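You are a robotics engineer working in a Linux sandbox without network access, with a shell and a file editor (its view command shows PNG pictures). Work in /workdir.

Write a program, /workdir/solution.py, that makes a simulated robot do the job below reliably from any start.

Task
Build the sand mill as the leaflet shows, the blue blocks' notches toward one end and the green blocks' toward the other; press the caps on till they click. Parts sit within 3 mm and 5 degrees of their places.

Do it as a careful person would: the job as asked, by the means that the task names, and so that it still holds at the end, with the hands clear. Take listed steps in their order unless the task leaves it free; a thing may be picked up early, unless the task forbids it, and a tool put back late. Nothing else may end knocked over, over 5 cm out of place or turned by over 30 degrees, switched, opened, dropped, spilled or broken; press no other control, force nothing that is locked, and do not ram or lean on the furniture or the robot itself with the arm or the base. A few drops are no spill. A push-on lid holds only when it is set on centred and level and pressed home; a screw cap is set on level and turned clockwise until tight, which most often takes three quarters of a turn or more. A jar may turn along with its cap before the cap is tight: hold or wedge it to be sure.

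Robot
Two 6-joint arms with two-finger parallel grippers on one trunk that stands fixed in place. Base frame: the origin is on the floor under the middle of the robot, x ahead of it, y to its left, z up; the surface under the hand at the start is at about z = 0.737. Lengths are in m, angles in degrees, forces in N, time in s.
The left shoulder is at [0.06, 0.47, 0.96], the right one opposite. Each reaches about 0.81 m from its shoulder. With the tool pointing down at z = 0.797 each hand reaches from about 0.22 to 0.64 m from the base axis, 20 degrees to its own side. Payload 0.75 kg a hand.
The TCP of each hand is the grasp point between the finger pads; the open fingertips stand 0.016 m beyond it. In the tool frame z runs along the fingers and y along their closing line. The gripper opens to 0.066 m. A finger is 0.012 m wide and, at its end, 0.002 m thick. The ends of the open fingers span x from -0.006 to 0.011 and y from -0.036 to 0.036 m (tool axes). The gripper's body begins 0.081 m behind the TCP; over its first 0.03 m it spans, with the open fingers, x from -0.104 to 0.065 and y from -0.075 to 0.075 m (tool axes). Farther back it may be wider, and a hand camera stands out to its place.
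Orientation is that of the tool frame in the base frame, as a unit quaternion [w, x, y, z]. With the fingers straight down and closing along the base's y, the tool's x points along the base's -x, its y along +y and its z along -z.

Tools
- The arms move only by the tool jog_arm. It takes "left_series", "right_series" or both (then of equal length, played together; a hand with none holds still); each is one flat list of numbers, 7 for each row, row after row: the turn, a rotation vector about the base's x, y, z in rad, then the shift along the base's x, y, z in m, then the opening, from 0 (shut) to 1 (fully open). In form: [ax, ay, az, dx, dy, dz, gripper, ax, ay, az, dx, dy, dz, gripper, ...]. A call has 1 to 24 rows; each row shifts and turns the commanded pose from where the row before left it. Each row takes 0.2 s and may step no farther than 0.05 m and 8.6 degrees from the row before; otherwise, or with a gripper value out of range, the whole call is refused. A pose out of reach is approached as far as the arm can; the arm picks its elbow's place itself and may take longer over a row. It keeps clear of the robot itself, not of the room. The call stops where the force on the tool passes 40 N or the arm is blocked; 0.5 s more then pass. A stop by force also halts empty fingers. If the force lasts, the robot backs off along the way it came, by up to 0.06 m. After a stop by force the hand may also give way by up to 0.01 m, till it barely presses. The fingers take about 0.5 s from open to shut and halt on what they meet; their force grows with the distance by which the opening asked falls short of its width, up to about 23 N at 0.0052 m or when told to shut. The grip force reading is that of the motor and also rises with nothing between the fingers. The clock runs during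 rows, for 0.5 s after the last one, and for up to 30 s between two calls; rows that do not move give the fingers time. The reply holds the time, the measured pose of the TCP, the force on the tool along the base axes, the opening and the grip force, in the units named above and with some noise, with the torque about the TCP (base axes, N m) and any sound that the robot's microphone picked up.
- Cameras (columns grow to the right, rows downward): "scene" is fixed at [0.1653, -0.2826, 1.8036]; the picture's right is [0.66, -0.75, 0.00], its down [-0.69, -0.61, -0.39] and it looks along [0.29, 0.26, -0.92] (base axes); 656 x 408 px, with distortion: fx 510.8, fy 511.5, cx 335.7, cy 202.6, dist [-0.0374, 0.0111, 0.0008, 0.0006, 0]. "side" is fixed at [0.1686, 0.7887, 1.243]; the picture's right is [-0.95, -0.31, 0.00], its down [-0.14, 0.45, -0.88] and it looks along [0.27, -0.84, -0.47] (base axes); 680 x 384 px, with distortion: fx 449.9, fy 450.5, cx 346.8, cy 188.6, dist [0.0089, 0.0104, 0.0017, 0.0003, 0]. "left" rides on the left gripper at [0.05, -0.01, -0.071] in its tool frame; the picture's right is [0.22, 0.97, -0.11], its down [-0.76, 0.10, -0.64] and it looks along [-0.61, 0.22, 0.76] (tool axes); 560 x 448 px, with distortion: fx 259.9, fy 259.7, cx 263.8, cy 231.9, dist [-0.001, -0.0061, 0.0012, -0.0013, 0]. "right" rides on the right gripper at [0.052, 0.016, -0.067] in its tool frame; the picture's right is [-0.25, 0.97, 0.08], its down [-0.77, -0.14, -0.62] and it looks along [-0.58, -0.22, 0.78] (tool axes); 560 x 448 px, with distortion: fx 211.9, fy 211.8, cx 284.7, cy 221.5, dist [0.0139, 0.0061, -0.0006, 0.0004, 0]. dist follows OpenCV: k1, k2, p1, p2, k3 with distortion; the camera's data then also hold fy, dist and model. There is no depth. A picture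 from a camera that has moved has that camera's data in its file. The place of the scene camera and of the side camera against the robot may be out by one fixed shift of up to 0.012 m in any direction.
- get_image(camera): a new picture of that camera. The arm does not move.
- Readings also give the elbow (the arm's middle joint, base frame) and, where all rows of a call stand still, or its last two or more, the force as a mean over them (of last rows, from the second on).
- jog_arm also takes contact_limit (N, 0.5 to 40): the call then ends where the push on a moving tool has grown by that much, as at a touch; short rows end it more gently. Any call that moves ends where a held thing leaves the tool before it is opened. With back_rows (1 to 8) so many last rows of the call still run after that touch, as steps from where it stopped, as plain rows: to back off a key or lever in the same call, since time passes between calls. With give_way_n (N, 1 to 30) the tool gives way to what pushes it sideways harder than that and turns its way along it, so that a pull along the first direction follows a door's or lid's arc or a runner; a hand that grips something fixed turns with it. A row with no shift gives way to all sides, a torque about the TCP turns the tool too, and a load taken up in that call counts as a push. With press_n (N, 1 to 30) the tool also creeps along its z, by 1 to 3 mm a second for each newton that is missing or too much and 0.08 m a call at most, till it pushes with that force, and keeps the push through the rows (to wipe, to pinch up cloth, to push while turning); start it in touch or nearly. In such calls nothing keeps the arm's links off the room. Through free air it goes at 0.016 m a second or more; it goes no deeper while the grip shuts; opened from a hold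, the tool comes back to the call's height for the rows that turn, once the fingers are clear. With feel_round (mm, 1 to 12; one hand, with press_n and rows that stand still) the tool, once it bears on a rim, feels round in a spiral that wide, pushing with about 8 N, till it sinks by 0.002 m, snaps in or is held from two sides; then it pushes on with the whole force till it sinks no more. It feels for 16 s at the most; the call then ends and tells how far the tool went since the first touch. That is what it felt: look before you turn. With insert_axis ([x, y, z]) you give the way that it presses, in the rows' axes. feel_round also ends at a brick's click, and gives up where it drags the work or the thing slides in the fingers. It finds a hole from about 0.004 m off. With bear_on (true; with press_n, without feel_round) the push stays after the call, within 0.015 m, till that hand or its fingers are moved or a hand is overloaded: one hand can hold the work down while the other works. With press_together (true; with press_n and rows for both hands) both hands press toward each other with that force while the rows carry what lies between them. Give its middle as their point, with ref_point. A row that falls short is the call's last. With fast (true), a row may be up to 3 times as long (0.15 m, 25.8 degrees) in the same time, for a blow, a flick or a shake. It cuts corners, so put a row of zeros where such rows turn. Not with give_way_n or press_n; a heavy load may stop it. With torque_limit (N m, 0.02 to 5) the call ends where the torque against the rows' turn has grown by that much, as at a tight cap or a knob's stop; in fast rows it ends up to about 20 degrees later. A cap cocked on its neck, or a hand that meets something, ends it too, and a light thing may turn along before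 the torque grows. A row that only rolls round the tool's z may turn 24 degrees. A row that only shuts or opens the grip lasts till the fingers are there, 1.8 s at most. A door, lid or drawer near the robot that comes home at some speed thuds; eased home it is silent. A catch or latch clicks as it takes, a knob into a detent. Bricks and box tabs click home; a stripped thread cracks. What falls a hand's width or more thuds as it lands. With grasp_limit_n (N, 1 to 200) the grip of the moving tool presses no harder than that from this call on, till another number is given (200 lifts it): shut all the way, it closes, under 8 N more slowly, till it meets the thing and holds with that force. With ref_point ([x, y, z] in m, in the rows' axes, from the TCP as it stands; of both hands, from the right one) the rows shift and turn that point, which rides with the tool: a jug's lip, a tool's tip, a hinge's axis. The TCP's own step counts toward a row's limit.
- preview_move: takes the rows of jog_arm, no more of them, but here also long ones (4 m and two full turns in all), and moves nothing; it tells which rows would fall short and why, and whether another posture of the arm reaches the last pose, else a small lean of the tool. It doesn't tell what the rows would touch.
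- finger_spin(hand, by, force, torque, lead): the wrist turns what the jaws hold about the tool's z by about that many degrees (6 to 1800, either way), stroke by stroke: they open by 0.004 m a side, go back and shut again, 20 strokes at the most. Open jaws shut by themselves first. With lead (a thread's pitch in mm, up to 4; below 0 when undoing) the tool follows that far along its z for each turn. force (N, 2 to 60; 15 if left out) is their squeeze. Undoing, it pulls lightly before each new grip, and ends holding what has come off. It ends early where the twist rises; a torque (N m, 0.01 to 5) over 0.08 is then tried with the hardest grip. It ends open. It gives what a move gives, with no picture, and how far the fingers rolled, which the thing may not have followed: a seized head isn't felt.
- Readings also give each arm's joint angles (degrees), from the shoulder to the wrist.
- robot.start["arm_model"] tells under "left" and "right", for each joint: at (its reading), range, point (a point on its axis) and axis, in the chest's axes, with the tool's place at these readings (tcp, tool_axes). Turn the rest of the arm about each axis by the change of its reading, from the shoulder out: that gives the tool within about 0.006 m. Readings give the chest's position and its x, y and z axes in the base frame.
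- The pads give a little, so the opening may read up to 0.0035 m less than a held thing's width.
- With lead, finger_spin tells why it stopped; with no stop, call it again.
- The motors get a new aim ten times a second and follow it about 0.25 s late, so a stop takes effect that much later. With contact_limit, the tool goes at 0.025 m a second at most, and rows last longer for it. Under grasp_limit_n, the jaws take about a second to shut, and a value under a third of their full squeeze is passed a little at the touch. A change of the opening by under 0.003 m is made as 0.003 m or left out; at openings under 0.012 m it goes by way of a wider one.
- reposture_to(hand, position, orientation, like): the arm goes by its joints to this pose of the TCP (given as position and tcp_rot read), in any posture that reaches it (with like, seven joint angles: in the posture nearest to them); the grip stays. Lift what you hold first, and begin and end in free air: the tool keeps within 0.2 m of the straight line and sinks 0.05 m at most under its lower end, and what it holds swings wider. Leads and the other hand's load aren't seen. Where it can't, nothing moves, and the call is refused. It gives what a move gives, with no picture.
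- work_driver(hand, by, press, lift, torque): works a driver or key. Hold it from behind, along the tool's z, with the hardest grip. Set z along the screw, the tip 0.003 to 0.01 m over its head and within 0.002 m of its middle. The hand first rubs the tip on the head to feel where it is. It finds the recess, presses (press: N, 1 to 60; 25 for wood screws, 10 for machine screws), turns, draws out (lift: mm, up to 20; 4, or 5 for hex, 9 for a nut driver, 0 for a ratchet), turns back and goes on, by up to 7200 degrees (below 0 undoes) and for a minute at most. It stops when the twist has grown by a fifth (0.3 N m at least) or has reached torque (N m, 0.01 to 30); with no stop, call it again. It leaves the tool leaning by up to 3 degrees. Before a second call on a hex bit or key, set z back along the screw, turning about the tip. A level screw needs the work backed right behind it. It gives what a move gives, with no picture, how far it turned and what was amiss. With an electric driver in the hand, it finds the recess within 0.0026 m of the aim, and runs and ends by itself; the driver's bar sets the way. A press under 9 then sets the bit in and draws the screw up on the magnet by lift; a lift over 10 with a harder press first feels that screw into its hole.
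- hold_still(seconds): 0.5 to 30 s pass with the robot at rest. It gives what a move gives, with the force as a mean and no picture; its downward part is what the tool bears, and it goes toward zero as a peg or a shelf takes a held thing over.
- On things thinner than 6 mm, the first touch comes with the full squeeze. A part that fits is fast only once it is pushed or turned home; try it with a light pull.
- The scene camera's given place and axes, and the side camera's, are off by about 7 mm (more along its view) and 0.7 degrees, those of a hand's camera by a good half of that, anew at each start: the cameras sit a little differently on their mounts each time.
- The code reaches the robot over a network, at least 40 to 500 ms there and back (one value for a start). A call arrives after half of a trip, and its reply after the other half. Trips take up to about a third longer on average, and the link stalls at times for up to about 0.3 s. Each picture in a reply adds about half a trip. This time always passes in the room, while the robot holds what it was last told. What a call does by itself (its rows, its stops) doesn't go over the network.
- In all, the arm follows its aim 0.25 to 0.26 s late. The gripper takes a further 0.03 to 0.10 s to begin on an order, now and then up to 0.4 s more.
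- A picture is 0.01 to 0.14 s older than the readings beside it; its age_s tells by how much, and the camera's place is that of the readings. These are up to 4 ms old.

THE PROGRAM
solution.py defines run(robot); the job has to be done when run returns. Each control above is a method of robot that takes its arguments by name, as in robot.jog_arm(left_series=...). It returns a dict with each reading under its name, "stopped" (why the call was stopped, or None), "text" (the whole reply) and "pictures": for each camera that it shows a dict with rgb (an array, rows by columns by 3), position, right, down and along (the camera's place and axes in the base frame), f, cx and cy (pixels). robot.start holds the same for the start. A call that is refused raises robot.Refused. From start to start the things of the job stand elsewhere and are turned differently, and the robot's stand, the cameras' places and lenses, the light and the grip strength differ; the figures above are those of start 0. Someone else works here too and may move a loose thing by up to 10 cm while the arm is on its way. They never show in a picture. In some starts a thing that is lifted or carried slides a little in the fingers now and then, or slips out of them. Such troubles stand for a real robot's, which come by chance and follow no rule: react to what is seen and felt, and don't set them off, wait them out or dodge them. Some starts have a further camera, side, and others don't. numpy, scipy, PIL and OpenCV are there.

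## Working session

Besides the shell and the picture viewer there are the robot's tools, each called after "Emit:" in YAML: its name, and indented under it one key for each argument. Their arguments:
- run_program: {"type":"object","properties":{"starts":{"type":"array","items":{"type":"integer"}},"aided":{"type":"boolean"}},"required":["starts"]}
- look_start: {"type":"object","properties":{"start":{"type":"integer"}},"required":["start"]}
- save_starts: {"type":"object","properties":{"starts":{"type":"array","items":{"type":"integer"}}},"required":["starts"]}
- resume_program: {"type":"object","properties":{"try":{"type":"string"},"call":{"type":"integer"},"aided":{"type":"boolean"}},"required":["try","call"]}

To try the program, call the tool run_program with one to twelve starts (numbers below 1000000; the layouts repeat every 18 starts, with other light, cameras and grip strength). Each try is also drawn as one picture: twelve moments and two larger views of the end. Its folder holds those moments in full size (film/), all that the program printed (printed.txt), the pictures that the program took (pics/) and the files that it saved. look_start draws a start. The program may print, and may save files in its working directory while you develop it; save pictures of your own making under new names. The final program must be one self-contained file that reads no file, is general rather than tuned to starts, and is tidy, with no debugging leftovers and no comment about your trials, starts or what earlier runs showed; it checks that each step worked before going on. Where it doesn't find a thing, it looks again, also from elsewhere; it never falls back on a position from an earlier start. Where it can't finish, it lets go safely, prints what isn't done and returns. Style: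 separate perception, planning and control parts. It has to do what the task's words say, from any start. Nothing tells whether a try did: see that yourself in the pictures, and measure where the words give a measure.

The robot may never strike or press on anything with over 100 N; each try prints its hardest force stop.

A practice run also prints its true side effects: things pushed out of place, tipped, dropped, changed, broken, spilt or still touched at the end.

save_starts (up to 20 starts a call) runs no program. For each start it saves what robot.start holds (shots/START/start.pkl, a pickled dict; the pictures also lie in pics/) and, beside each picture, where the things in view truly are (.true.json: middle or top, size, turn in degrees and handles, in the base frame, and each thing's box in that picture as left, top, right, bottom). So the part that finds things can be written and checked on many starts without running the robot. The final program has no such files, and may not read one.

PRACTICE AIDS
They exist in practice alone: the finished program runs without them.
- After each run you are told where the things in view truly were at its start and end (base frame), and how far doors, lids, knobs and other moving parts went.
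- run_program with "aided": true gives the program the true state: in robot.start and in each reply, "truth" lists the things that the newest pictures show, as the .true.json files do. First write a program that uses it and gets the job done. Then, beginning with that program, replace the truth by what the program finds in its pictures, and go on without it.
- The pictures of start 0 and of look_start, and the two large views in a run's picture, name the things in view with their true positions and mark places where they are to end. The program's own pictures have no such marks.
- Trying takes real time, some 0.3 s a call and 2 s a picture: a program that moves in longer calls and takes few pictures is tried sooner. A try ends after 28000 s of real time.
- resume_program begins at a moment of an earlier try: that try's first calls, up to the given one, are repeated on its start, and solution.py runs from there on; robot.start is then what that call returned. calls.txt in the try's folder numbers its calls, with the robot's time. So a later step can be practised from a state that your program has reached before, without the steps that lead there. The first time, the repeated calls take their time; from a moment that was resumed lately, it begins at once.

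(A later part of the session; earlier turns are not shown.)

```bash
cd /workdir && cat src/50_planning.py src/55_planner.py
```

```text
# =====================================================================================
# Planning: free paths
# =====================================================================================

TIGHT, ROOMY, FREE = 2.5 * MM, 16 * MM, 28 * MM


def clearances(bodies, obstacles):
    """For bodies with stacks of poses, the least gap at each pose. Fingertips may come closer than the rest."""
    count = len(bodies[0].frame)
    if count > 100:
        return np.concatenate([clearances([body.at(body.frame[first:first + 100]) for body in bodies], obstacles)
                               for first in range(0, count, 100)])
    least = np.full(count, Shape.RANGE)
    for body in bodies:
        reach = norm(body.shape.high - body.shape.low) * body.scale / 2 + FREE
        middles, tips = body.middle, (body.shape in FINGERS) * (body.shape.skin[:, 2] > -15 * MM)
        skin = body.place(body.shape.skin)
        for obstacle in obstacles:
            near = obstacle.rough_distance(middles) < reach
            if near.any():
                gaps = obstacle.distance(skin[near])
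                least[near] = np.minimum(least[near], (gaps + tips * np.minimum(2.5 * gaps, 9 * MM)).min(1))
    return least


def folds(arm, angles):
    """For each posture, whether the hand would come too near its own arm."""
    frames = arm.frames(angles)
    corners = np.vstack([solid.corners for solid in PALM.solids[:-1]])
    return np.minimum(*(shape.distance(carry(inverse(frames[link]) @ frames[-1], corners)).min(-1)
                        for shape, link in ((UPPER_ARM, 1), (FOREARM, 2)))) < 12 * MM


def strain(angles):
    """How awkward postures are to work in; infinite where they leave no room to correct."""
    _, shoulder, elbow, roll, bend, spin = np.moveaxis(angles / DEG, -1, 0)
    excess = np.array([(55 - elbow) / 27, (40 - bend) / 26, (bend - 102) / 18, (abs(roll) - 85) / 80,
                       (abs(spin) - 143) / 22, (shoulder - 50) / 19.3]).clip(0)
    return np.where(np.all(excess < 1, 0), 5 * np.sum(excess ** 2, 0), np.inf)


def surroundings(world, *without):
    return [world.table] + [part for part in world.parts if part not in without]


def line(arm, tool, offset, spacing=15 * MM):
    """Joint angles along a straight shift of the tool."""
    return arm.solve(shifted(tool, np.linspace(0, offset, int(norm(offset) / spacing) + 2)))


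def passable(arm, path):
    """A path as far as the arm can follow it."""
    return path[np.logical_and.accumulate(np.isfinite(path).all(1) & ~folds(arm, np.nan_to_num(path)))]


def plan_path(world, arm, goal):
    """Waypoints that take an arm and its load to a posture, clear of everything; None if there are none."""
    obstacles = surroundings(world, arm.load) + world.other(arm).bodies()
    ends = np.array([arm.angles, goal])

    def gaps(angles):
        load = [arm.load.at(arm.tool(angles) @ arm.hold)] if arm.load else []
        return clearances(arm.bodies(angles) + load, obstacles)

    def spans(route):
        tools = arm.tool(np.array(route))
        return norm(np.diff(tools[:, :3, 3], axis=0)) + 0.08 * norm(np.diff(route, axis=0))

    def clear(route, wanted):
        marks = np.append(0, np.cumsum(spans(route)))
        for spacing in (80 * MM, 12 * MM):
            along = np.linspace(0, marks[-1], int(marks[-1] / spacing) + 3)
            angles = np.column_stack([np.interp(along, marks, joint) for joint in np.transpose(route)])
            near_ends = np.minimum(end_gaps[0] + 0.2 * along, end_gaps[1] + 0.2 * along[::-1]) - 4 * MM
            if np.any(gaps(angles) < np.minimum(wanted, near_ends)) or folds(arm, angles[1:]).any():
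                return False
        return True

    end_gaps = gaps(ends)
    raised = [[[]] + [[angles] for height in (0.04, 0.1, 0.17, 0.25)
                      for angles in (arm.solve(shifted(arm.tool(end), height * UP)), end - (0, 2 * height, 0, 0, 0, 0))
                      if np.isfinite(angles).all()] for end in ends]
    vias = [first + last for first in raised[0] for last in raised[1]]
    vias += [first + [arm.park] + last for first in raised[0][::2] for last in raised[1][::2]]
    scatter = np.random.default_rng(0).normal((0, -15, 0, 0, 0, 0), (20, 20, 20, 20, 20, 30), (60, 2, 6)) * DEG
    vias += [list((ends + each).clip(JOINT_LOW + 0.15, JOINT_HIGH - 0.15)) for each in scatter]
    routes = sorted(([ends[0], *via, goal] for via in vias), key=lambda route: spans(route).sum())
    return next((route[1:] for wanted in (FREE, ROOMY) for route in routes if clear(route, wanted)), None)


def way_out(arm, tool, opening, obstacles, least=TIGHT):
    """The straight way on which the open hand best leaves a place, and its smallest gaps summed up as a cost."""
    back = -tool[:3, 2]
    best, cheapest = None, np.inf
    for direction in (back, unit(back + UP), UP, unit(back * (1, 1, 0.3)))[:1 if back[2] > 0.98 else 4]:
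        path = passable(arm, line(arm, tool, 180 * MM * direction))
        if len(path) < 4:
            continue
        gaps = clearances(arm.bodies(path[:6], opening), obstacles)
        if gaps.min() >= least and gaps[3:].max() < FREE and len(path) > 6:
            gaps = np.append(gaps, clearances(arm.bodies(path[6:], opening), obstacles))
        end = 3 + np.minimum(gaps[3:], FREE).argmax()
        cost = 0.2 * crowding(gaps[1:end + 1].clip(TIGHT)).sum() + 3 * max(0.0, 1 - gaps[end] / FREE)
        if gaps[:end + 1].min() >= least and gaps[end] >= ROOMY and cost < cheapest - 0.1:
            best, cheapest = path[:end + 1], cost
        if cheapest < 0.6:
            break
    return best, cheapest


# =====================================================================================
# Planning: how to hold a part
# =====================================================================================

LIFT = 35 * MM


class Holds:
    """The ways to take a part from, or leave it at, any of some poses, by a straight rise or descent.

    Costs are indexed by pose, arm, grasp and symmetry; each is checked in full only when it matters.
    """

    def __init__(self, world, part, frames, rise, taking, grasps=None):
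        self.world, self.part, self.frames, self.rise = world, part, np.array(frames), rise
        self.grasps = grasps = grasps or part.kind.grasps
        self.openings = np.array([grasp.opening(world.scale) for grasp in grasps])
        self.grips = part.kind.symmetries @ np.array([[grasp.tool(world.scale, taking)] for grasp in grasps])
        self.reach = np.concatenate([
            np.stack([reach_costs(arm, some @ self.grips, self.openings[:, None], rise, world.table) for arm in world.arms], 1)
            for some in np.array_split(self.frames[:, None, None], len(frames) // 20 + 1)])
        self.reach += np.array([[grasp.cost / 2] for grasp in grasps])
        self.costs = self.reach + (1.0 if len(frames) > 1 else 0.3)
        for hand, arm in enumerate(world.arms * (len(frames) == 1)):
            grasp, symmetry = np.nonzero(np.isfinite(self.reach[0, hand]))
            gaps = clearances(arm.hand(self.frames @ self.grips[grasp, symmetry], self.openings[grasp]), surroundings(world, part))
            self.costs[0, hand, grasp, symmetry] += 1.3 * crowding(gaps)
        self.least = self.costs.min(-1)
        self.ways = {}

    def best(self, *index):
        return (*index, self.costs[index].argmin())

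    def checked(self, *index):
        """Whether the best symmetry for a pose, arm and grasp has been checked; if not, it is now."""
        choice = self.best(*index)
        if choice in self.ways:
            return True
        self.ways[choice], cost = self._check(*choice)
        self.costs[choice] = self.reach[choice] + cost
        self.least[index] = self.costs[index].min()
        return False

    def _check(self, place, hand, grasp, symmetry):
        arm, tool, opening = self.world.arms[hand], self.frames[place] @ self.grips[grasp, symmetry], self.openings[grasp]
        others = surroundings(self.world, self.part)
        everything = others if self.grasps[grasp].snug else others + [self.part.at(self.frames[place])]
        column = line(arm, tool, self.rise * UP, 20 * MM)
        if not np.isfinite(strain(column)).all() or folds(arm, column).any():
            return None, np.inf
        if clearances(arm.bodies(column[:1], opening), everything)[0] < TIGHT:
            return None, np.inf
        gap = clearances(arm.bodies(column, opening), others).min()
        way, cost = way_out(arm, tool, opening, everything) if gap >= TIGHT else (None, np.inf)
        return way, cost + crowding(gap)


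def crowding(gap):
    return np.where(gap < TIGHT, np.inf, (12 * MM / np.maximum(gap, TIGHT)) ** 2)


def reach_costs(arm, tools, openings, rise, table):
    """How awkward it is for an arm to take these tool poses over the table and to rise from them."""
    costs = np.full(tools.shape[:-2], np.inf)
    wrists = tools[..., :3, 3] - JOINT_LINKS[5, 2] * tools[..., :3, 2]
    tips = tools[..., 2, 3] + (tools[..., 2, :3] @ FINGERTIP.T).min(-1) - abs(tools[..., 2, 1]) * openings / 2
    likely = (tools[..., 2, 2] < -0.25) & (tips > table.level + 0.9 * MM) & (norm(wrists - arm.shoulder[:3, 3]) < 0.62)
    costs[likely] = np.maximum(*(strain(arm.solve(shifted(tools[likely], height * UP))) for height in (0, rise)))
    low = np.isfinite(costs) & (tools[..., 2, 2] > -0.9)
    costs[low] += np.where(table.distance(carry(tools[low], PALM.corners)).min(1) > 8 * MM, 0.0, np.inf)
    return costs


class Transfer:
    """An arm takes a part with a grasp and sets it down at a place, which may be a seat."""

    def __init__(self, start, end, place, hand, grasp, cost):
        self.world, self.part, self.choice = start.world, start.part, (hand, grasp)
        self.arm, self.grasp = self.world.arms[hand], self.part.kind.grasps[grasp]
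        taking = start.best(0, hand, grasp)
        self.symmetry = self.part.kind.symmetries[taking[-1]]
        self.way_in, self.lift = start.ways[taking][::-1], start.rise
        self.cost, self.seat = cost, None
        self._aim(end, end.best(place, hand, grasp))

    def _aim(self, end, leaving):
        self.place, self.rise = end.frames[leaving[0]], end.rise
        self.end_symmetry = self.part.kind.symmetries[leaving[-1]]

    @property
    def goal(self):
        return (self.world.seat_frame(self.seat) if self.seat else self.place) @ self.end_symmetry

    def redirect(self, frames, place_costs, rise):
        """Choose among these places anew, for the part as it now sits in the fingers. False if none will do."""
        end = Holds(self.world, self.part, frames, rise, False, [self.grasp.as_held(self.arm.hold, self.world.scale)])
        hand = self.choice[0]
        while np.isfinite(end.least[:, hand]).any():
            place = np.argmin(end.least[:, hand, 0] + place_costs)
            if end.checked(place, hand, 0):
                self._aim(end, end.best(place, hand, 0))
                return True
        return False


def cheapest_chain(legs, grasp_costs=0.0, place_costs=0.0, patience=600):
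    """The first transfer of the cheapest way along legs, each a pair of Holds; many poses may be offered for one stop."""
    def at(holds, place):
        return place if len(holds.frames) > 1 else 0

    def options(place):
        return [sum(holds.least[at(holds, place)] for holds in leg) + extra for leg, extra in zip(legs, (grasp_costs, 0.0))]

    totals = np.array([sum(costs.min() for costs in options(place)) for place in range(len(legs[0][1].frames))])
    for _ in range(patience if len(totals) else 0):
        place = np.argmin(totals + place_costs)
        if not np.isfinite(totals[place]):
            break
        picks = [np.unravel_index(costs.argmin(), costs.shape) for costs in options(place)]
        links = sorted(((holds, pick) for leg, pick in zip(legs, picks) for holds in leg), key=lambda link: len(link[0].frames))
        if all(holds.checked(at(holds, place), *pick) for holds, pick in links):
            return Transfer(*legs[0], place, *picks[0], (totals + place_costs)[place])
        totals[place] = sum(costs.min() for costs in options(place))
    return None


def in_the_way(world, part):
    """Whether a loose part takes up room that the mill needs."""
    return Body(TOWER, world.base.frame, world.size).distance(part.place(part.shape.skin)).min() < 4 * MM


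def where_it_lies(world, part):
    rise = LIFT + 30 * MM * (part.kind in WHEELS)
    if in_the_way(world, part):
        rise = world.base.place(TOWER.corners)[:, 2].max() + 15 * MM - part.place(part.shape.corners)[:, 2].min()
    return Holds(world, part, [part.frame], max(rise, LIFT), taking=True)


def clearings(world, part, stance, keep_clear=()):
    """Poses on the table in which a part would have room, and what speaks against each."""
    spots = np.mgrid[0.25:0.62:0.04, -0.50:0.51:0.04].reshape(2, -1).T
    frames = np.concatenate([world.standing(part.kind, stance, yaw, spots) for yaw in part.kind.yaws(stance, 20)])
    frames = frames[world.table.from_edge(part.at(frames).place(part.shape.outline)).min(1) > 30 * MM]
    gaps = clearances([part.at(frames)], [*surroundings(world, part)[1:], world.work_space(), *keep_clear])
    frames = frames[gaps > FREE]
    return frames, 4 * norm(frames[:, :3, 3] - part.frame[:3, 3]) + 40 * (Shape.RANGE - gaps[gaps > FREE])


def table_stances(kind):
    return range(kind in WHEELS, len(kind.stances))


def plan_fitting(world, seat, parts, grasp_costs=0.0, regrasp_cost=5.0):
    """The next transfer of one of the parts toward a seat: straight there, or first to where it can be taken better."""
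    ends = [(where_it_lies(world, part), Holds(world, part, [world.seat_frame(seat)], seat.rise * world.scale, taking=False))
            for part in parts]
    found = [transfer for leg in ends if (transfer := cheapest_chain([leg], grasp_costs))]
    for transfer in found:
        transfer.seat = seat
    if not any(transfer.cost < regrasp_cost + 5 or seat.kind not in BLOCKS for transfer in found):
        for start, end in ends:
            frames, costs = clearings(world, start.part, table_stances(seat.kind)[0])
            leave, take = (Holds(world, start.part, frames, LIFT, taking) for taking in (False, True))
            found.append(cheapest_chain([(start, leave), (take, end)], grasp_costs, costs + regrasp_cost))
    return min(filter(None, found), key=lambda transfer: transfer.cost, default=None)


def plan_clearing(world, part, keep_clear=(), grasp_costs=0.0):
    """A transfer to a free and handy place: upright, or else so that the next can bring the part nearer to that."""
    kind, start = part.kind, where_it_lies(world, part)
    for stance in table_stances(kind):
        frames, costs = clearings(world, part, stance, keep_clear)
        costs += 20 * abs(norm(frames[:, :2, 3] - world.nearer_arm(part).shoulder[:2, 3]) - 0.33)
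        legs = [(start, Holds(world, part, frames, LIFT, taking=False))]
        onward = [grasp for grasp in kind.grasps
                  if any((rest @ grasp.tool(1.0))[2, 2] < -0.3 for rest in kind.stances[table_stances(kind)[0]:stance])]
        if onward:
            legs.append((Holds(world, part, frames, LIFT, True, onward),))
        if transfer := cheapest_chain(legs, grasp_costs, costs):
            return transfer
    return None


# =====================================================================================
# Planning: where to build
# =====================================================================================

def building_costs(world, sites):
    """How awkward the whole build would be with the base at each of these poses."""
    costs = np.zeros(len(sites))
    for index, seat in enumerate(LEAFLET):
        kind, arm = seat.kind, world.nearer_arm(*world.of_kind(seat.kind))
        mill = [world.base.at(pose())] + [Body(each.kind.shape, each.pose(world.scale), world.size) for each in LEAFLET[:index]]
        grips, openings, prices = map(np.array, zip(*((grasp.tool(world.scale), grasp.opening(world.scale), grasp.cost)
                                                      for grasp in kind.grasps)))
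        tools = seat.pose(world.scale) @ kind.symmetries[::3 if kind is CAP else 1] @ grips[:, None]
        grasp, symmetry = np.nonzero(tools[..., 2, 2] < -0.25)
        tools = tools[grasp, symmetry]
        prices = prices[grasp] + crowding(clearances(arm.hand(tools, openings[grasp]), mill))
        least = np.full(len(sites), prices.min() + 10).clip(0, 40)
        for choice in np.argsort(prices)[:60]:
            hopeful = (least > prices[choice]) & (costs < costs.min() + 20)
            reach = reach_costs(arm, sites[hopeful] @ tools[choice], 0.0, seat.rise * world.scale, world.table)
            least[hopeful] = np.minimum(least[hopeful], prices[choice] + reach)
        costs += least
    return costs


def slide(start, end, count=12):
    return twisted(start, np.linspace(0, twist_between(start, end), count))


def plan_site(world):
    """Where the base had best stand, and the loose parts that are in its way there."""
    base = world.base
    spots = np.mgrid[0.27:0.53:0.025, -0.25:0.08:0.025].reshape(2, -1).T
    sites = np.concatenate([world.standing(BASE, 0, heading(base.frame) + yaw * DEG, spots) for yaw in range(-90, 90, 15)])
    fixed = [part for part in world.parts if part.kind in WHEELS + (WHEEL_REST,)]
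    loose = [part for part in world.parts if part is not base and part not in fixed]
    sites = sites[world.table.from_edge(base.at(sites).place(base.shape.outline)).min(1) > 25 * MM]
    sites = np.concatenate([[base.frame], sites[clearances([base.at(sites)], fixed) > FREE]])
    moves = twist_between(base.frame, sites)
    costs = building_costs(world, sites) + 6 * norm(moves[:, 3:]) + 0.5 * norm(moves[:, :3])
    best, least = (base.frame, []), costs[0] - 3
    for index in np.argsort(costs):
        if costs[index] >= least:
            break
        swept = [base.at(slide(base.frame, sites[index]))]
        gaps = {part: clearances(swept, [part]) for part in fixed + loose}
        in_way = [part for part, gap in gaps.items() if gap.min() < min(14 * MM, gap[0] - 2 * MM) or gap[-1] < 20 * MM]
        if costs[index] + 2 * len(in_way) < least and not set(in_way) & set(fixed):
            best, least = (sites[index], in_way), costs[index] + 2 * len(in_way)
    return best


def plan_drag(world, site, grasp_costs):
    """A transfer that slides the base by one of its posts to a site, or as far toward it as one grip can."""
    base = world.base
    for share in (1.0, 0.6, 0.3):
        goal = twisted(base.frame, share * twist_between(base.frame, site))
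        leg = [Holds(world, base, [frame], 0.0, taking=False) for frame in (base.frame, goal)]
        for holds in leg:
            holds.costs[..., 1:] = np.inf
            holds.least = holds.costs.min(-1)
        tools = slide(base.frame, goal)[:, None] @ np.array([grasp.tool(world.scale) for grasp in BASE.grasps])
        paths = np.array([arm.solve(tools) for arm in world.arms])
        smooth = abs(np.diff(paths, axis=1)).max((1, 3)) < 25 * DEG
        transfer = cheapest_chain([leg], np.where(smooth, strain(paths).max(1) + grasp_costs, np.inf))
        if transfer:
            return transfer
    return None


# =====================================================================================
# Planning: where to look from
# =====================================================================================

def plan_viewpoint(world, arm, focus, points, screens, elevation, distance=0.19, other_eyes=(), keep_clear=()):
    """A posture from which a hand's camera sees points around a focus, past some screens and unlike other eyes."""
    grid = np.meshgrid(distance + np.array([-0.02, 0.03, 0.09, 0.17]), np.arange(10, 80, 15) * DEG,
                       np.arange(0, 360, 15) * DEG, np.arange(0, 360, 30) * DEG)
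    far, high, around, roll = (values.ravel() for values in grid)
    sights = np.column_stack([np.cos(high) * np.cos(around), np.cos(high) * np.sin(around), np.sin(high)])
    postures = arm.solve(arm.aim_camera(focus + far[:, None] * sights, focus, roll))
    costs = (strain(postures) + ((far - distance) / 0.09) ** 2 + ((high / DEG - elevation) / 25) ** 2
             + 0.3 * np.nan_to_num(norm(postures - arm.angles)) + sum(3 * (sights @ unit(eye - focus)) ** 4 for eye in other_eyes))
    lens, best, least = copy.copy(arm.lens), None, np.inf
    for index in np.argsort(costs)[:600]:
        if costs[index] >= least - 0.5:
            break
        angles = postures[index][None]
        lens.frame = arm.tool(angles[0]) @ arm.mount
        rays = points - lens.frame[:3, 3]
        seen = lens.shows(lens.project(points)) & (trace(screens, lens.frame[:3, 3], unit(rays))[0] > norm(rays))
        cost = costs[index] + 6 * (1 - seen.mean())
        if cost < least and not folds(arm, angles[0]):
            if clearances(arm.bodies(angles, FULL_OPENING), [*surroundings(world), *screens, *keep_clear])[0] > FREE + 8 * MM:
                best, least = angles[0], cost
    return best


# =====================================================================================
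# Planning: what to do next
# =====================================================================================

class Planner:
    """Chooses each transfer from the scene as it is now."""

    def __init__(self, world):
        self.world = world
        self.siting_steps = 8
        self.doubts = {kind: np.zeros((2, len(kind.grasps))) for kind in KINDS}    # for each hand and grasp

    def note_failure(self, transfer):
        self.doubts[transfer.part.kind][transfer.choice] += 1.5

    def _clearing(self, part, keep_clear=()):
        return plan_clearing(self.world, part, keep_clear, self.doubts[part.kind])

    def _siting(self):
        """A step toward having the base where both arms can work on it."""
        world = self.world
        site, in_way = plan_site(world)
        if in_way:
            return self._clearing(in_way[0], [world.work_space(frame) for frame in slide(world.base.frame, site, 4)])
        return None if site is world.base.frame else plan_drag(world, site, self.doubts[BASE])

    def _options(self, seat):
        world = self.world
        if self.siting_steps:
            transfer = self._siting()
            self.siting_steps = self.siting_steps - 1 if transfer else 0
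            yield transfer
        movable = [part for part in world.loose() if part.kind.grasps]
        parts = [world.seated(seat)] if world.seated(seat) else [part for part in movable if part.kind is seat.kind]
        yield from (self._clearing(part) for part in movable if in_the_way(world, part) and [part] != parts)
        yield plan_fitting(world, seat, parts, self.doubts[seat.kind])
        for part in (part for part in parts if not part.seat):
            yield self._clearing(part, [part])
            for other in movable:
                if other is not part and part.distance(other.place(other.shape.skin)).min() < 45 * MM:
                    yield self._clearing(other, [world.work_space(world.standing(BASE, 0, heading(part.frame), part.middle))])

    def next_transfer(self, seat):
        return next(filter(None, self._options(seat)), None)
```

View /workdir/runs/025_start140/film.png

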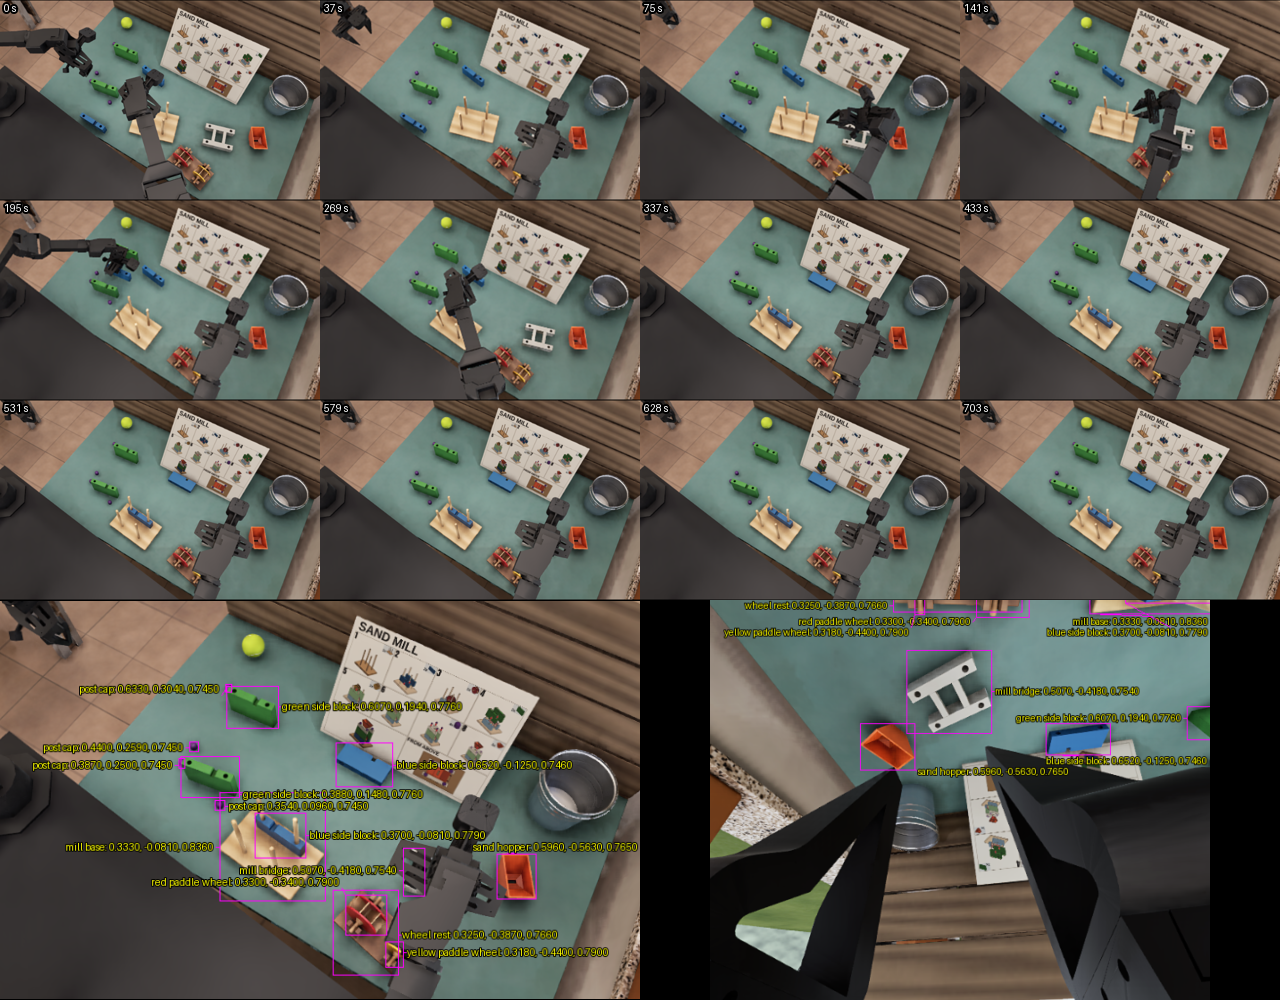

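```bash
cd /workdir && sed -n 78,97p runs/025_start140/log.txt | cut -c1-220; cat dev/load.py; cat dev/tw.py; cat src/22_kinds.py
```

```text
 153 251 TRANSFER blue block right table cost 21.3 from [592.4 4.3] to [410. -500.] spot [48. 0. 36.] tilt 40 lean 14
 153 251 seize
 160 274 see r blu 96 d[0. 0.3 -0.5] e[5.6 -2.2 -0.2]-0.1 slack[-0. 0. -0.5]
 161 277 glide z779 miss [-0.1 0. -0.1 0.3 -0.7 -1.3] F [-11.2 -7.9 3.5]
 162 277 see r blu 98 d[-0.4 0.4 0. ] e[6.1 -2.1 -0.2]-0.5 slack[-0.1 0. -0.4]
 162 277 settle 0 [0.1 0.1 -0.5 0.3 -0.6 -1.5]
 163 278 grip 0.0 -> 20.6
 164 280 glide z816 miss [0.2 -0.3 -0.1 0.8 0.5 2.8] F [9.4 6.2 -7.4]
 164 280 put_down
 165 280 see r blu 96 d[0.7 0.7 -0.4 2.8 -0.6 -2.1] e[5.5 -2.2 1.1]0.3 slack[-0. 0. -0.3]
 165 280 carry_over
 166 283 ## ['stopped in row 8 (right hand): the held thing left the tool; the commanded pose is now the measured one']
 166 283 !!SETBACK right arm: the part slipped out of the fingers
 166 283 back_out
 166 283 release
 168 287 grip 40.0 -> 39.9
 171 288 see ss bas 59/63 d[-0.6 0.3 -1.5] e[4.7 -1.2 -0.8]-0.8
 171 288 FIND blue block
 189 321 found True 2 [656.8 -127.1 746.2] e[4.8 -2.1 0.2]-0.4 TRUE [([0.37, -0.081, 0.779], 90.0, 0), ([0.652, -0.125, 0.746], -86.0, 90)]
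 189 321 !!SETBACK no way to fit the blue block
import sys,os,json,pickle,glob,time
for f in sorted(glob.glob('/workdir/src/*.py'))+['/workdir/dev/common.py']: exec(compile(open(f).read(),f,'exec'))
np.set_printoptions(precision=2,suppress=True,linewidth=170); U=np.r_[[1/DEG]*3,[1000]*3]
KN={'mill base':BASE,'blue side block':BLUE_BLOCK,'green side block':GREEN_BLOCK,'post cap':CAP,'mill bridge':BRIDGE,'sand hopper':HOPPER,'red paddle wheel':RED_WHEEL,'yellow paddle wheel':YELLOW_WHEEL,'wheel rest':WHEEL_REST}
def record(d):
    start,log,build=pickle.load(open(d+'/rec.pkl','rb'))
    F=sorted((f for f in glob.glob(d+'/pics/*.png') if '/000_' not in f),key=lambda f:int(os.path.basename(f).split('_')[0])); k=0
    for name,kw,o in log:
        if name=='get_image': o['pictures'][kw['camera']]['file']=F[k]; k+=1
    return start,log,build
def pic(p): return {**p,'rgb':cv2.imread(p['file'])[:,:,::-1]}
def rundir(s):
    if '/' in str(s): return s
    if '_' in str(s): a,b=s.split('_'); return '/workdir/runs/%03d_start%s'%(int(a),b)
    return sorted(glob.glob(f'/workdir/runs/*_start{s}'))[-1]
class Replay:
    Refused=ValueError
    def __init__(s,d): s.start,s.log,_=record(d); s.n=0
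    def __getattr__(s,name):
        def call(**kw):
            if name=='reposture_to' and s.log[s.n][0]!=name: return next((l[2] for l in s.log[:s.n][::-1] if l[0]!='get_image'),s.start)
            n,k,o=s.log[s.n]; s.n+=1; assert n==name and k.get('camera')==kw.get('camera'),(s.n,n,name)
            return {'pictures':{c:pic(p) for c,p in o['pictures'].items()}} if name=='get_image' else o
        return call
class Run:
    def __init__(s,d):
        s.d=rundir(d); s.start,s.log,_=record(s.d); s.snaps,s.table=pickle.load(open(s.d+'/snaps.pkl','rb'))
    def world(s,n,seen=None):
        """state at the last snapshot at or before call n"""
        q=[q for q in s.snaps if q['n']<=n and (seen is None or ('views' in q)==seen)]; q=[x for x in q if x['n']==q[-1]['n']][0 if seen else -1]
        W=World(s.start); W.size.values=q['size']; W.level.values=q['level']; W.fixed_cameras=q['fixed']; W.table=TableMap.__new__(TableMap); W.table.__dict__={'rim':np.array([np.inf,0,0.7]),**s.table}
        for k,f,st,se in q['parts']:
            p=Part(KINDS[k],f,W.size,st); p.seat=None if se is None else LEAFLET[se]; W.parts.append(p)
        for a,x in zip(W.arms,q['arms']):
            a.errors.values=x['errors']; a.slack,a.mount,a.angles,a.opening,a.hold=[x[k] for k in('slack','mount','angles','opening','hold')]; a.load=None if x['load'] is None else W.parts[x['load']]
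            a.lens.frame=a.mount; a.lens.clear=1-a.lens.covered(a.hand(pose(),FULL_OPENING)[:2],5)
        V=[W.view(c,pic(s.log[m-1][2]['pictures'][c])) for c,m in q.get('views',[])]
        return W,V,q
    def img(s,n):
        o=s.log[n-1]; return cv2.imread(o[2]['pictures'][o[1]['camera']]['file'])
def cached(s):
    D=pickle.load(open(f'/workdir/cache/{s}.pkl','rb')); V=[]
    for x in D['views']:
        v=View.__new__(View); v.__dict__.update(x); v.image=v.image.astype(np.float32); v.paint_maps={}; v.robot=[]; V.append(v)
    size=Numbers(D['size'][0]); return D['level'][0],V,[Part(KINDS[k],f,size) for k,f in D['parts']],D['th']
exec(open('/workdir/dev/load.py').read())
def true_world(s):
    st=pickle.load(open(f'/workdir/shots/{s}/start.pkl','rb')); W=World(st); T=truth(s)
    W.size.values[0]=true_scale(T); W.level.values[0]=true_table(T)
    for t in T:
        if t['name'] in KN:
            k=KN[t['name']]; W.parts.append(Part(k,W.standing(k,0,(t['yaw']+180*(k is GREEN_BLOCK))*DEG,t['centre']),W.size))
    V=[]
    for s2 in (s%18,s%18+18,s%18+36):
        st2=pickle.load(open(f'/workdir/shots/{s2}/start.pkl','rb')); V+=[View(st2['pictures'][c]) for c in ('scene','side') if c in st2['pictures']]
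    W.table=TableMap(W.level.values[0],V); W.table.update(V,W.parts)
    for a in W.arms: a.angles=a.park
    return W


# =====================================================================================
# Models: how each kind of part may stand, be held and be seated
# =====================================================================================

class Grasp:
    """The fingers pinch a spot (mm) across the y of the part's axes, which may be turned to a bearing and rolled.

    The tool is pitched from straight down toward x. It may come leaning sideways; the part then tips into line with it.
    In a snug grasp a finger goes into a notch.
    """

    def __init__(self, spot, width, pitch, flipped, bearing=0, roll=0, lean=0, cost=0.0, snug=False):
        self.spot, self.width, self.lean, self.snug = np.array(spot) * MM, width * MM, lean * DEG, snug
        self.axes = turn(2, bearing * DEG) @ turn(0, roll * DEG)
        self.rotation = turn(1, (180 - pitch) * DEG) @ turn(2, np.pi * flipped)
        self.cost = cost + (pitch / 70) ** 2 + abs(lean) / 4

    def tool(self, scale, coming=False):
        """The tool's pose in the part's frame."""
        rotation = self.axes @ turn(0, self.lean * coming) @ self.rotation
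        return pose(rotation, self.spot * scale - rotation @ PINCH)

    def opening(self, scale):
        return min(self.width * scale + (6 if self.snug else 14 + 20 * abs(self.lean)) * MM, FULL_OPENING)

    def as_held(self, hold, scale):
        """The grasp as it has turned out, with the part at this pose of the tool's frame."""
        actual, tool = copy.copy(self), inverse(hold)
        actual.axes, actual.rotation, actual.spot = np.eye(3), tool[:3, :3], carry(tool, PINCH[None])[0] / scale
        return actual


def fan(spot, width, pitches, **details):
    return [Grasp(spot, width, pitch, flipped, **details) for pitch in pitches for flipped in (0, 1)]


def block_grasps(height):
    """Across the thickness; a block that lies flat is taken between its notch and its end, or across its height."""
    grasps = []
    for depth, shallow in ((16, 0.0), (8, 0.8)):
        grasps += fan((0, 0, height - depth), 20, (-45, -30, -15, 0, 15, 30, 45), cost=shallow)
        for sign, x in itertools.product(SIGNS, (32, 48)):
            pitches = sign * np.array([0, 15, 30, 40, 48, 56, 65])
            grasps += fan((-sign * x, 0, height - depth), 20, pitches, cost=shallow + (x / 45) ** 2)
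    for sign in SIGNS:
        grasps += fan((-sign * 45, 0, 14), 20, (sign * 135, sign * 150), cost=5.0)
    for (x, pitch), lean in itertools.product(((0, 0), (0, -25), (0, 25), (48, -40), (-48, 40)), (-40, -30, -15, 15, 30, 40)):
        grasps += fan((x, 0, height - 16), 20, (pitch,), lean=lean, cost=(x / 45) ** 2)
    in_notch = (32, 2, 2.5), (45, 2, 2.5), (58, 3, 3), (70, 4, 3.5), (90, 4.5, 1.5), (108, 8.5, 1)
    for sign, (pitch, y, depth) in itertools.product(SIGNS, in_notch):
        grasps += fan((41.55, -sign * y, height - depth), 41.9, (sign * pitch,), bearing=90, cost=12.0, snug=True)
    if height * MM < FULL_OPENING:
        for roll, x in itertools.product((-90, 90), (-45, 0, 45)):
            grasps += fan((x, -roll / 60, height / 2), height, (-45, -20, 0, 20, 45), roll=roll, cost=6.0 + abs(x) / 45)
    return grasps


def bridge_grasps():
    """Across a beam or a crossbar; one that lies on its side also across the upper beam's height."""
    grasps = fan((0, POST_Y, 22), 20, (-20, -10, 0, 10, 20)) + fan((22, 0, 29), 12, range(-60, 61, 15), bearing=90, cost=0.5)
    for sign in SIGNS:
        grasps += fan((-sign * 42, POST_Y, 22), 20, sign * np.array([0, 15, 30, 45, 60, 135, 150]), cost=1.0)
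    return grasps + fan((0, POST_Y, BRIDGE_HEIGHT / 2), BRIDGE_HEIGHT, (-25, 0, 25), roll=-90, cost=3.0)


def wheel_grasps(radius):
    return [Grasp((0, 0, radius), 36, pitch, 0, lean=lean) for lean in (0, -25, 25) for pitch in range(-30, 31, 30 if lean else 6)]


def cap_grasps():
    """A cap that has fallen over is taken less deep, to spare the table."""
    grasps = fan((0, 0, 9.5), 18, (0, 15, 30, 40, 45, 50))
    for pitch in (35, 45, 55, 90, 110, 125, 140):
        grasps += fan((0, 0, 9.5) + 3 * turn(1, -pitch * DEG)[:, 2], 18, (pitch,), cost=2.0)
    return grasps


def hopper_grasps():
    """Across the flat walls, or by one of them; one that has fallen over also by a slanted wall or the spigot."""
    grasps = fan((0, 0, 42), 55, range(-45, 46, 15)) + fan((0, 26, 42), 3, range(-45, 46, 15), cost=1.0)
    grasps += fan((41.5, 0, 48.5), 3.5, (-45, -35, 35, 45), bearing=90, roll=30, cost=4.0)
    return grasps + fan((0, 0, 30), 55, (-130, -120, -110)) + fan((0, 19, 1), 28, (90, 110, 135, 150, 180), bearing=-90)


def spins(axis, count):
    return pose(turn(axis, np.arange(count) * 2 * np.pi / count))


class Kind:
    """A kind of part. Symmetries map it onto itself.

    Stances are the ways it rests over the table's origin; from each, one grasp can turn it into an earlier one.
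    """

    def __init__(self, name, shape, paint, count, symmetries, grasps, height=0, tumbles=()):
        self.name, self.shape, self.paint, self.count = name, shape, paint, count
        self.symmetries, self.grasps = symmetries, grasps
        self.stances = [pose(None, height * MM * UP)]
        for axis, angle in tumbles:
            rotation = turn(axis, angle * DEG)
            self.stances.append(pose(rotation, -(shape.corners @ rotation[2]).min() * UP))

    def yaws(self, stance, step):
        """The different turns that the part can have in a stance, by steps of so many degrees."""
        upward = self.stances[stance][2, :3]
        repeats = np.sum(upward @ self.symmetries[:, :3, :3] @ upward > 0.9999)
        return np.arange(0, 360 / repeats, step) * DEG

    def coat(self):
        """Some points just under the surface where that has the part's own colour."""
        coloured = Shape([solid for solid in self.shape.solids if solid.paint == self.paint])
        points = np.argwhere(abs(coloured.field + 2 * MM) <= 1.01 * MM) * coloured.CELL + coloured.low - coloured.RANGE
        return np.random.default_rng(0).permutation(points)[:200]


WHEEL_SPINS = (spins(1, 72)[:, None] @ spins(2, 2)).reshape(-1, 4, 4)
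BLOCK_TUMBLES = ((0, 90), (0, -90), (1, 90), (1, -90), (0, 180))
BASE = Kind("base", base_shape(), WOOD, 1, spins(2, 2), [
    grasp for x, y in POSTS for bearing in range(0, 360, 20)
    for grasp in fan((x, y, 45), 10, (45, 60), bearing=bearing)])
BLUE_BLOCK = Kind("blue block", block_shape(BLUE_HEIGHT, BLUE), BLUE, 2, spins(2, 1),
                  block_grasps(BLUE_HEIGHT), tumbles=BLOCK_TUMBLES)
GREEN_BLOCK = Kind("green block", block_shape(GREEN_HEIGHT, GREEN), GREEN, 2, spins(2, 1),
                   block_grasps(GREEN_HEIGHT), tumbles=BLOCK_TUMBLES)
RED_WHEEL = Kind("red wheel", wheel_shape(40, RED), RED, 1, WHEEL_SPINS,
                 wheel_grasps(31), 52, ((0, 0), (0, 40)))
YELLOW_WHEEL = Kind("yellow wheel", wheel_shape(30, YELLOW), YELLOW, 1, WHEEL_SPINS,
                    wheel_grasps(21), 52, ((0, 0), (0, 41)))
BRIDGE = Kind("bridge", bridge_shape(), WHITE, 1, spins(2, 2), bridge_grasps(), tumbles=((0, 90), (1, 90), (0, 180)))
CAP = Kind("cap", cap_shape(), PURPLE, 4, spins(2, 36), cap_grasps(), tumbles=((1, 90), (1, 123), (1, 157), (0, 180)))
HOPPER = Kind("hopper", hopper_shape(), ORANGE, 1, spins(2, 2), hopper_grasps(), tumbles=((1, 60), (0, 180), (0, 90)))
WHEEL_REST = Kind("wheel rest", rest_shape(), BROWN, 1, spins(2, 1), [])
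WHEELS, BLOCKS = (RED_WHEEL, YELLOW_WHEEL), (BLUE_BLOCK, GREEN_BLOCK)
KINDS = (BASE, BLUE_BLOCK, GREEN_BLOCK, BRIDGE, HOPPER, WHEEL_REST, RED_WHEEL, YELLOW_WHEEL, CAP)


class Seat:
    """A part's place in the frame of the mill's base, and the height at which it first meets the mill (mm)."""

    def __init__(self, kind, position, entry, yaw=0):
        self.kind, self.position, self.yaw = kind, np.array(position) * MM, yaw * DEG
        self.travel = (entry - position[2]) * MM
        self.rise = (POST_TOP + (28 if kind in WHEELS else 18) - position[2]) * MM

    def pose(self, scale):
        return pose(turn(2, self.yaw), self.position * scale)


BLUE_TOP = PLATE_TOP + BLUE_HEIGHT
GREEN_TOP = BLUE_TOP + GREEN_HEIGHT
BRIDGE_TOP = GREEN_TOP + BRIDGE_HEIGHT
LEAFLET = (
    [Seat(BLUE_BLOCK, (0, sign * POST_Y, PLATE_TOP), POST_TOP) for sign in SIGNS]
    + [Seat(RED_WHEEL, (NOTCH_X, 0, BLUE_TOP - NOTCH_DEPTH + AXLE_RADIUS), BLUE_TOP + AXLE_RADIUS)]
    + [Seat(GREEN_BLOCK, (0, sign * POST_Y, BLUE_TOP), POST_TOP, 180) for sign in SIGNS]
    + [Seat(YELLOW_WHEEL, (-NOTCH_X, 0, GREEN_TOP - NOTCH_DEPTH + AXLE_RADIUS), GREEN_TOP + AXLE_RADIUS),
       Seat(BRIDGE, (0, 0, GREEN_TOP), POST_TOP)]
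    + [Seat(CAP, (x, y, BRIDGE_TOP), POST_TOP) for x, y in POSTS]
    + [Seat(HOPPER, (0, 0, BRIDGE_TOP - SPIGOT + 1.8), BRIDGE_TOP)])


class Part(Body):
    """A part is held, at its seat in the mill, in one of its stances on the table, or (stance None) lies anyhow."""

    def __init__(self, kind, frame, size, stance=0):
        super().__init__(kind.shape, frame, size)
        self.kind, self.stance, self.seat = kind, stance, None
        self.fast = kind is not CAP    # a cap is fast only once it has clicked
```

```bash
cd /workdir && sed -n 1,175p src/45_world.py
```

```text
# =====================================================================================
# Perception: what is known of the scene, and how pictures bring it up to date
# =====================================================================================

WIDE = (20, 10, 5, 3, 2)    # reaches for a fit to something that may have shifted
PAIL_RADIUS = 0.52          # at its rim, as a share of its height


def find_pail(views, level):
    """The middle of the pail's rim; infinitely far if there is none. Its wall mirrors the table, but the rim glints."""
    cell, best, clearest = 3 * MM, np.array([np.inf, 0.0, level]), 0.16
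    spots = np.moveaxis(np.mgrid[0.15:1.05:cell, -0.85:0.7:cell], 0, -1)
    glints = [cv2.morphologyEx(tint(view.image)[..., 2], cv2.MORPH_TOPHAT, np.ones((7, 7))).clip(0.15, 0.6) - 0.15
              for view in views]
    for height in np.arange(124, 160, 3) * MM:
        plane = np.dstack([spots, np.full(spots.shape[:2], level + height)])
        off = abs(np.hypot(*np.mgrid[-32:33, -32:33]) - PAIL_RADIUS * height / cell)
        ring = (off < 1) / np.sum(off < 1) - (off < 4) / np.sum(off < 4)
        scores = cv2.filter2D(sum(view.sample(glint, plane) for view, glint in zip(views, glints)), -1, ring)
        if scores.max() > clearest:
            best, clearest = plane.reshape(-1, 3)[scores.argmax()], scores.max()
    return best


class TableMap:
    """Where the table is free. What was never seen to be table is taken for a steep hill."""

    CELL = 10 * MM
    CORNER = np.array([0.0, -1.0])
    CELLS = (110, 200)
    PLATFORM_FRONT, PLATFORM_TOP = 0.185, 0.84    # of the robot's own stand

    def __init__(self, level, views):
        self.level = level
        self.seen = np.zeros(self.CELLS, bool)
        self.rim = find_pail(views, level)

    def update(self, views, parts):
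        ground = np.dstack([np.moveaxis(np.indices(self.CELLS), 0, -1) * self.CELL + self.CORNER,
                            np.full(self.CELLS, self.level)])
        needed = ground[..., 0] < max(0.6, *(part.middle[0] for part in parts)) + 0.1
        for view in views:
            self.seen |= needed & (view.sample(view.bare_table(), ground) > 0)
        for part in parts:
            self.seen |= part.distance(ground) < 25 * MM
        free = ndimage.binary_opening(ndimage.binary_closing(self.seen, iterations=2), iterations=2)
        patches = ndimage.label(free)[0]
        free = patches == np.bincount(patches[free], minlength=2)[1:].argmax() + 1
        far_things = ndimage.binary_opening(~free & (ground[..., 0] > 0.5), iterations=3)
        free &= ~np.logical_or.accumulate(far_things, 0)
        self.inland = np.minimum(ndimage.distance_transform_edt(free) * self.CELL, self._from_pail(ground))
        beyond = ndimage.distance_transform_edt(~free) * self.CELL
        tallest = np.interp(ground[..., 0], (0.40, 0.55), (40 * MM, 280 * MM))
        self.heights = np.where(abs(ground[..., 1]) > 0.62, 8 * beyond, np.minimum(2.5 * beyond, tallest))

    def _at(self, grid, points):
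        cells = ((points[..., :2] - self.CORNER) / self.CELL + 0.5).astype(int)
        return grid.take(np.ravel_multi_index(np.moveaxis(cells, -1, 0), self.CELLS, mode="clip"))

    def _from_pail(self, points):
        x, y, z = np.moveaxis(points - self.rim, -1, 0)
        return np.maximum(np.sqrt(x * x + y * y) - PAIL_RADIUS * (self.rim[2] - self.level), z) - 15 * MM

    def distance(self, points):
        heights = self._at(self.heights, points)
        platform = np.maximum(points[..., 0] - self.PLATFORM_FRONT, points[..., 2] - self.PLATFORM_TOP)
        ground = (points[..., 2] - self.level - heights) * np.where(heights > 0, 0.5, 1.0)
        return np.minimum(np.minimum(ground, platform), self._from_pail(points))

    def rough_distance(self, points):
        return np.zeros(points.shape[:-1])

    def from_edge(self, points):
        return self._at(self.inland, points)


class World:
    """The parts, the table and the arms, as far as they are known."""

    SEARCH_AREA = np.array([(0.14, -0.80), (0.84, 0.66)])
    SEARCH_CELL = 6 * MM

    def __init__(self, start):
        self.arms = [Arm(name, start) for name in HANDS]
        self.size = Numbers(1.0)
        self.level = Numbers(TABLE_LEVEL)
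        self.parts = []
        self.last_seen = {}    # for each kind, where one of it went missing
        self.table = None
        self.tints = {name: [] for name in start["pictures"]}
        self.fixed_cameras = {name: None for name in start["pictures"] if name not in HANDS}

    @property
    def base(self):
        return self.of_kind(BASE)[0]

    @property
    def scale(self):
        return self.size.values[0]

    def of_kind(self, kind):
        return [part for part in self.parts if part.kind is kind]

    def seated(self, seat):
        return next((part for part in self.parts if part.seat is seat), None)

    def open_seats(self):
        return [seat for seat in LEAFLET if not (self.seated(seat) and self.seated(seat).fast)]

    def next_seat(self):
        return next(iter(self.open_seats()), None)

    def note_if_seated(self, part):
        seat = self.next_seat()
        frame, corners = self.seat_frame(seat), part.place(part.shape.corners)
        height = (part.middle - part.at(frame).middle).clip(-2.5 * MM, 2.5 * MM) * UP
        if seat.kind is part.kind and part.at(frame).distance(corners - height).max() < 3 * MM:
            part.seat, part.frame = seat, frame

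    def loose(self):
        """The things that are neither of the mill nor in a hand."""
        return [part for part in self.parts
                if part.seat is None and part.kind is not BASE and all(arm.load is not part for arm in self.arms)]

    def missing(self):
        return [kind for kind in KINDS if len(self.of_kind(kind)) < kind.count]

    def lose(self, part):
        """Have a part looked for again. The base is kept meanwhile, since the seats go by it."""
        self.last_seen[part.kind] = part.frame
        if part.kind is not BASE and part in self.parts:
            self.parts.remove(part)

    def seat_frame(self, seat):
        return self.base.frame @ seat.pose(self.scale)

    def work_space(self, frame=None):
        """The room around the mill in which nothing is put down."""
        return Body(WORK_SPACE, self.base.frame if frame is None else frame, self.size)

    def other(self, arm):
        return self.arms[arm is self.arms[0]]

    def nearer_arm(self, *parts):
        return self.arms[int(np.mean([part.middle[1] for part in parts]) < -0.1)]

    def carry_loads(self):
        """Let what is held follow its hand, and what is seated the base."""
        for arm in self.arms:
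            if arm.load:
                arm.load.frame = arm.tool() @ arm.hold
        for part in self.parts:
            if part.seat:
                part.frame = self.seat_frame(part.seat)

    def view(self, camera, picture):
        """A picture as a view from the best known pose of its camera."""
        view = View(picture, self.tints[camera][:9])
        self.tints[camera].append(view.table_tint)
        if self.fixed_cameras.get(camera) is not None:
            view.frame = self.fixed_cameras[camera]
        for arm in self.arms:
            if arm.name == camera:
                view.arm, view.angles, view.frame = arm, arm.angles, arm.tool() @ arm.mount
                view.clear = 1 - view.covered(arm.bodies()[:2], 5)
            else:
                view.robot += arm.bodies()
        return view

    def standing(self, kind, stance, yaws, spots):
        """Poses of a part that stands at these spots of the table."""
        rest = kind.stances[stance]
        spots = np.asarray(spots)[..., :2]
```

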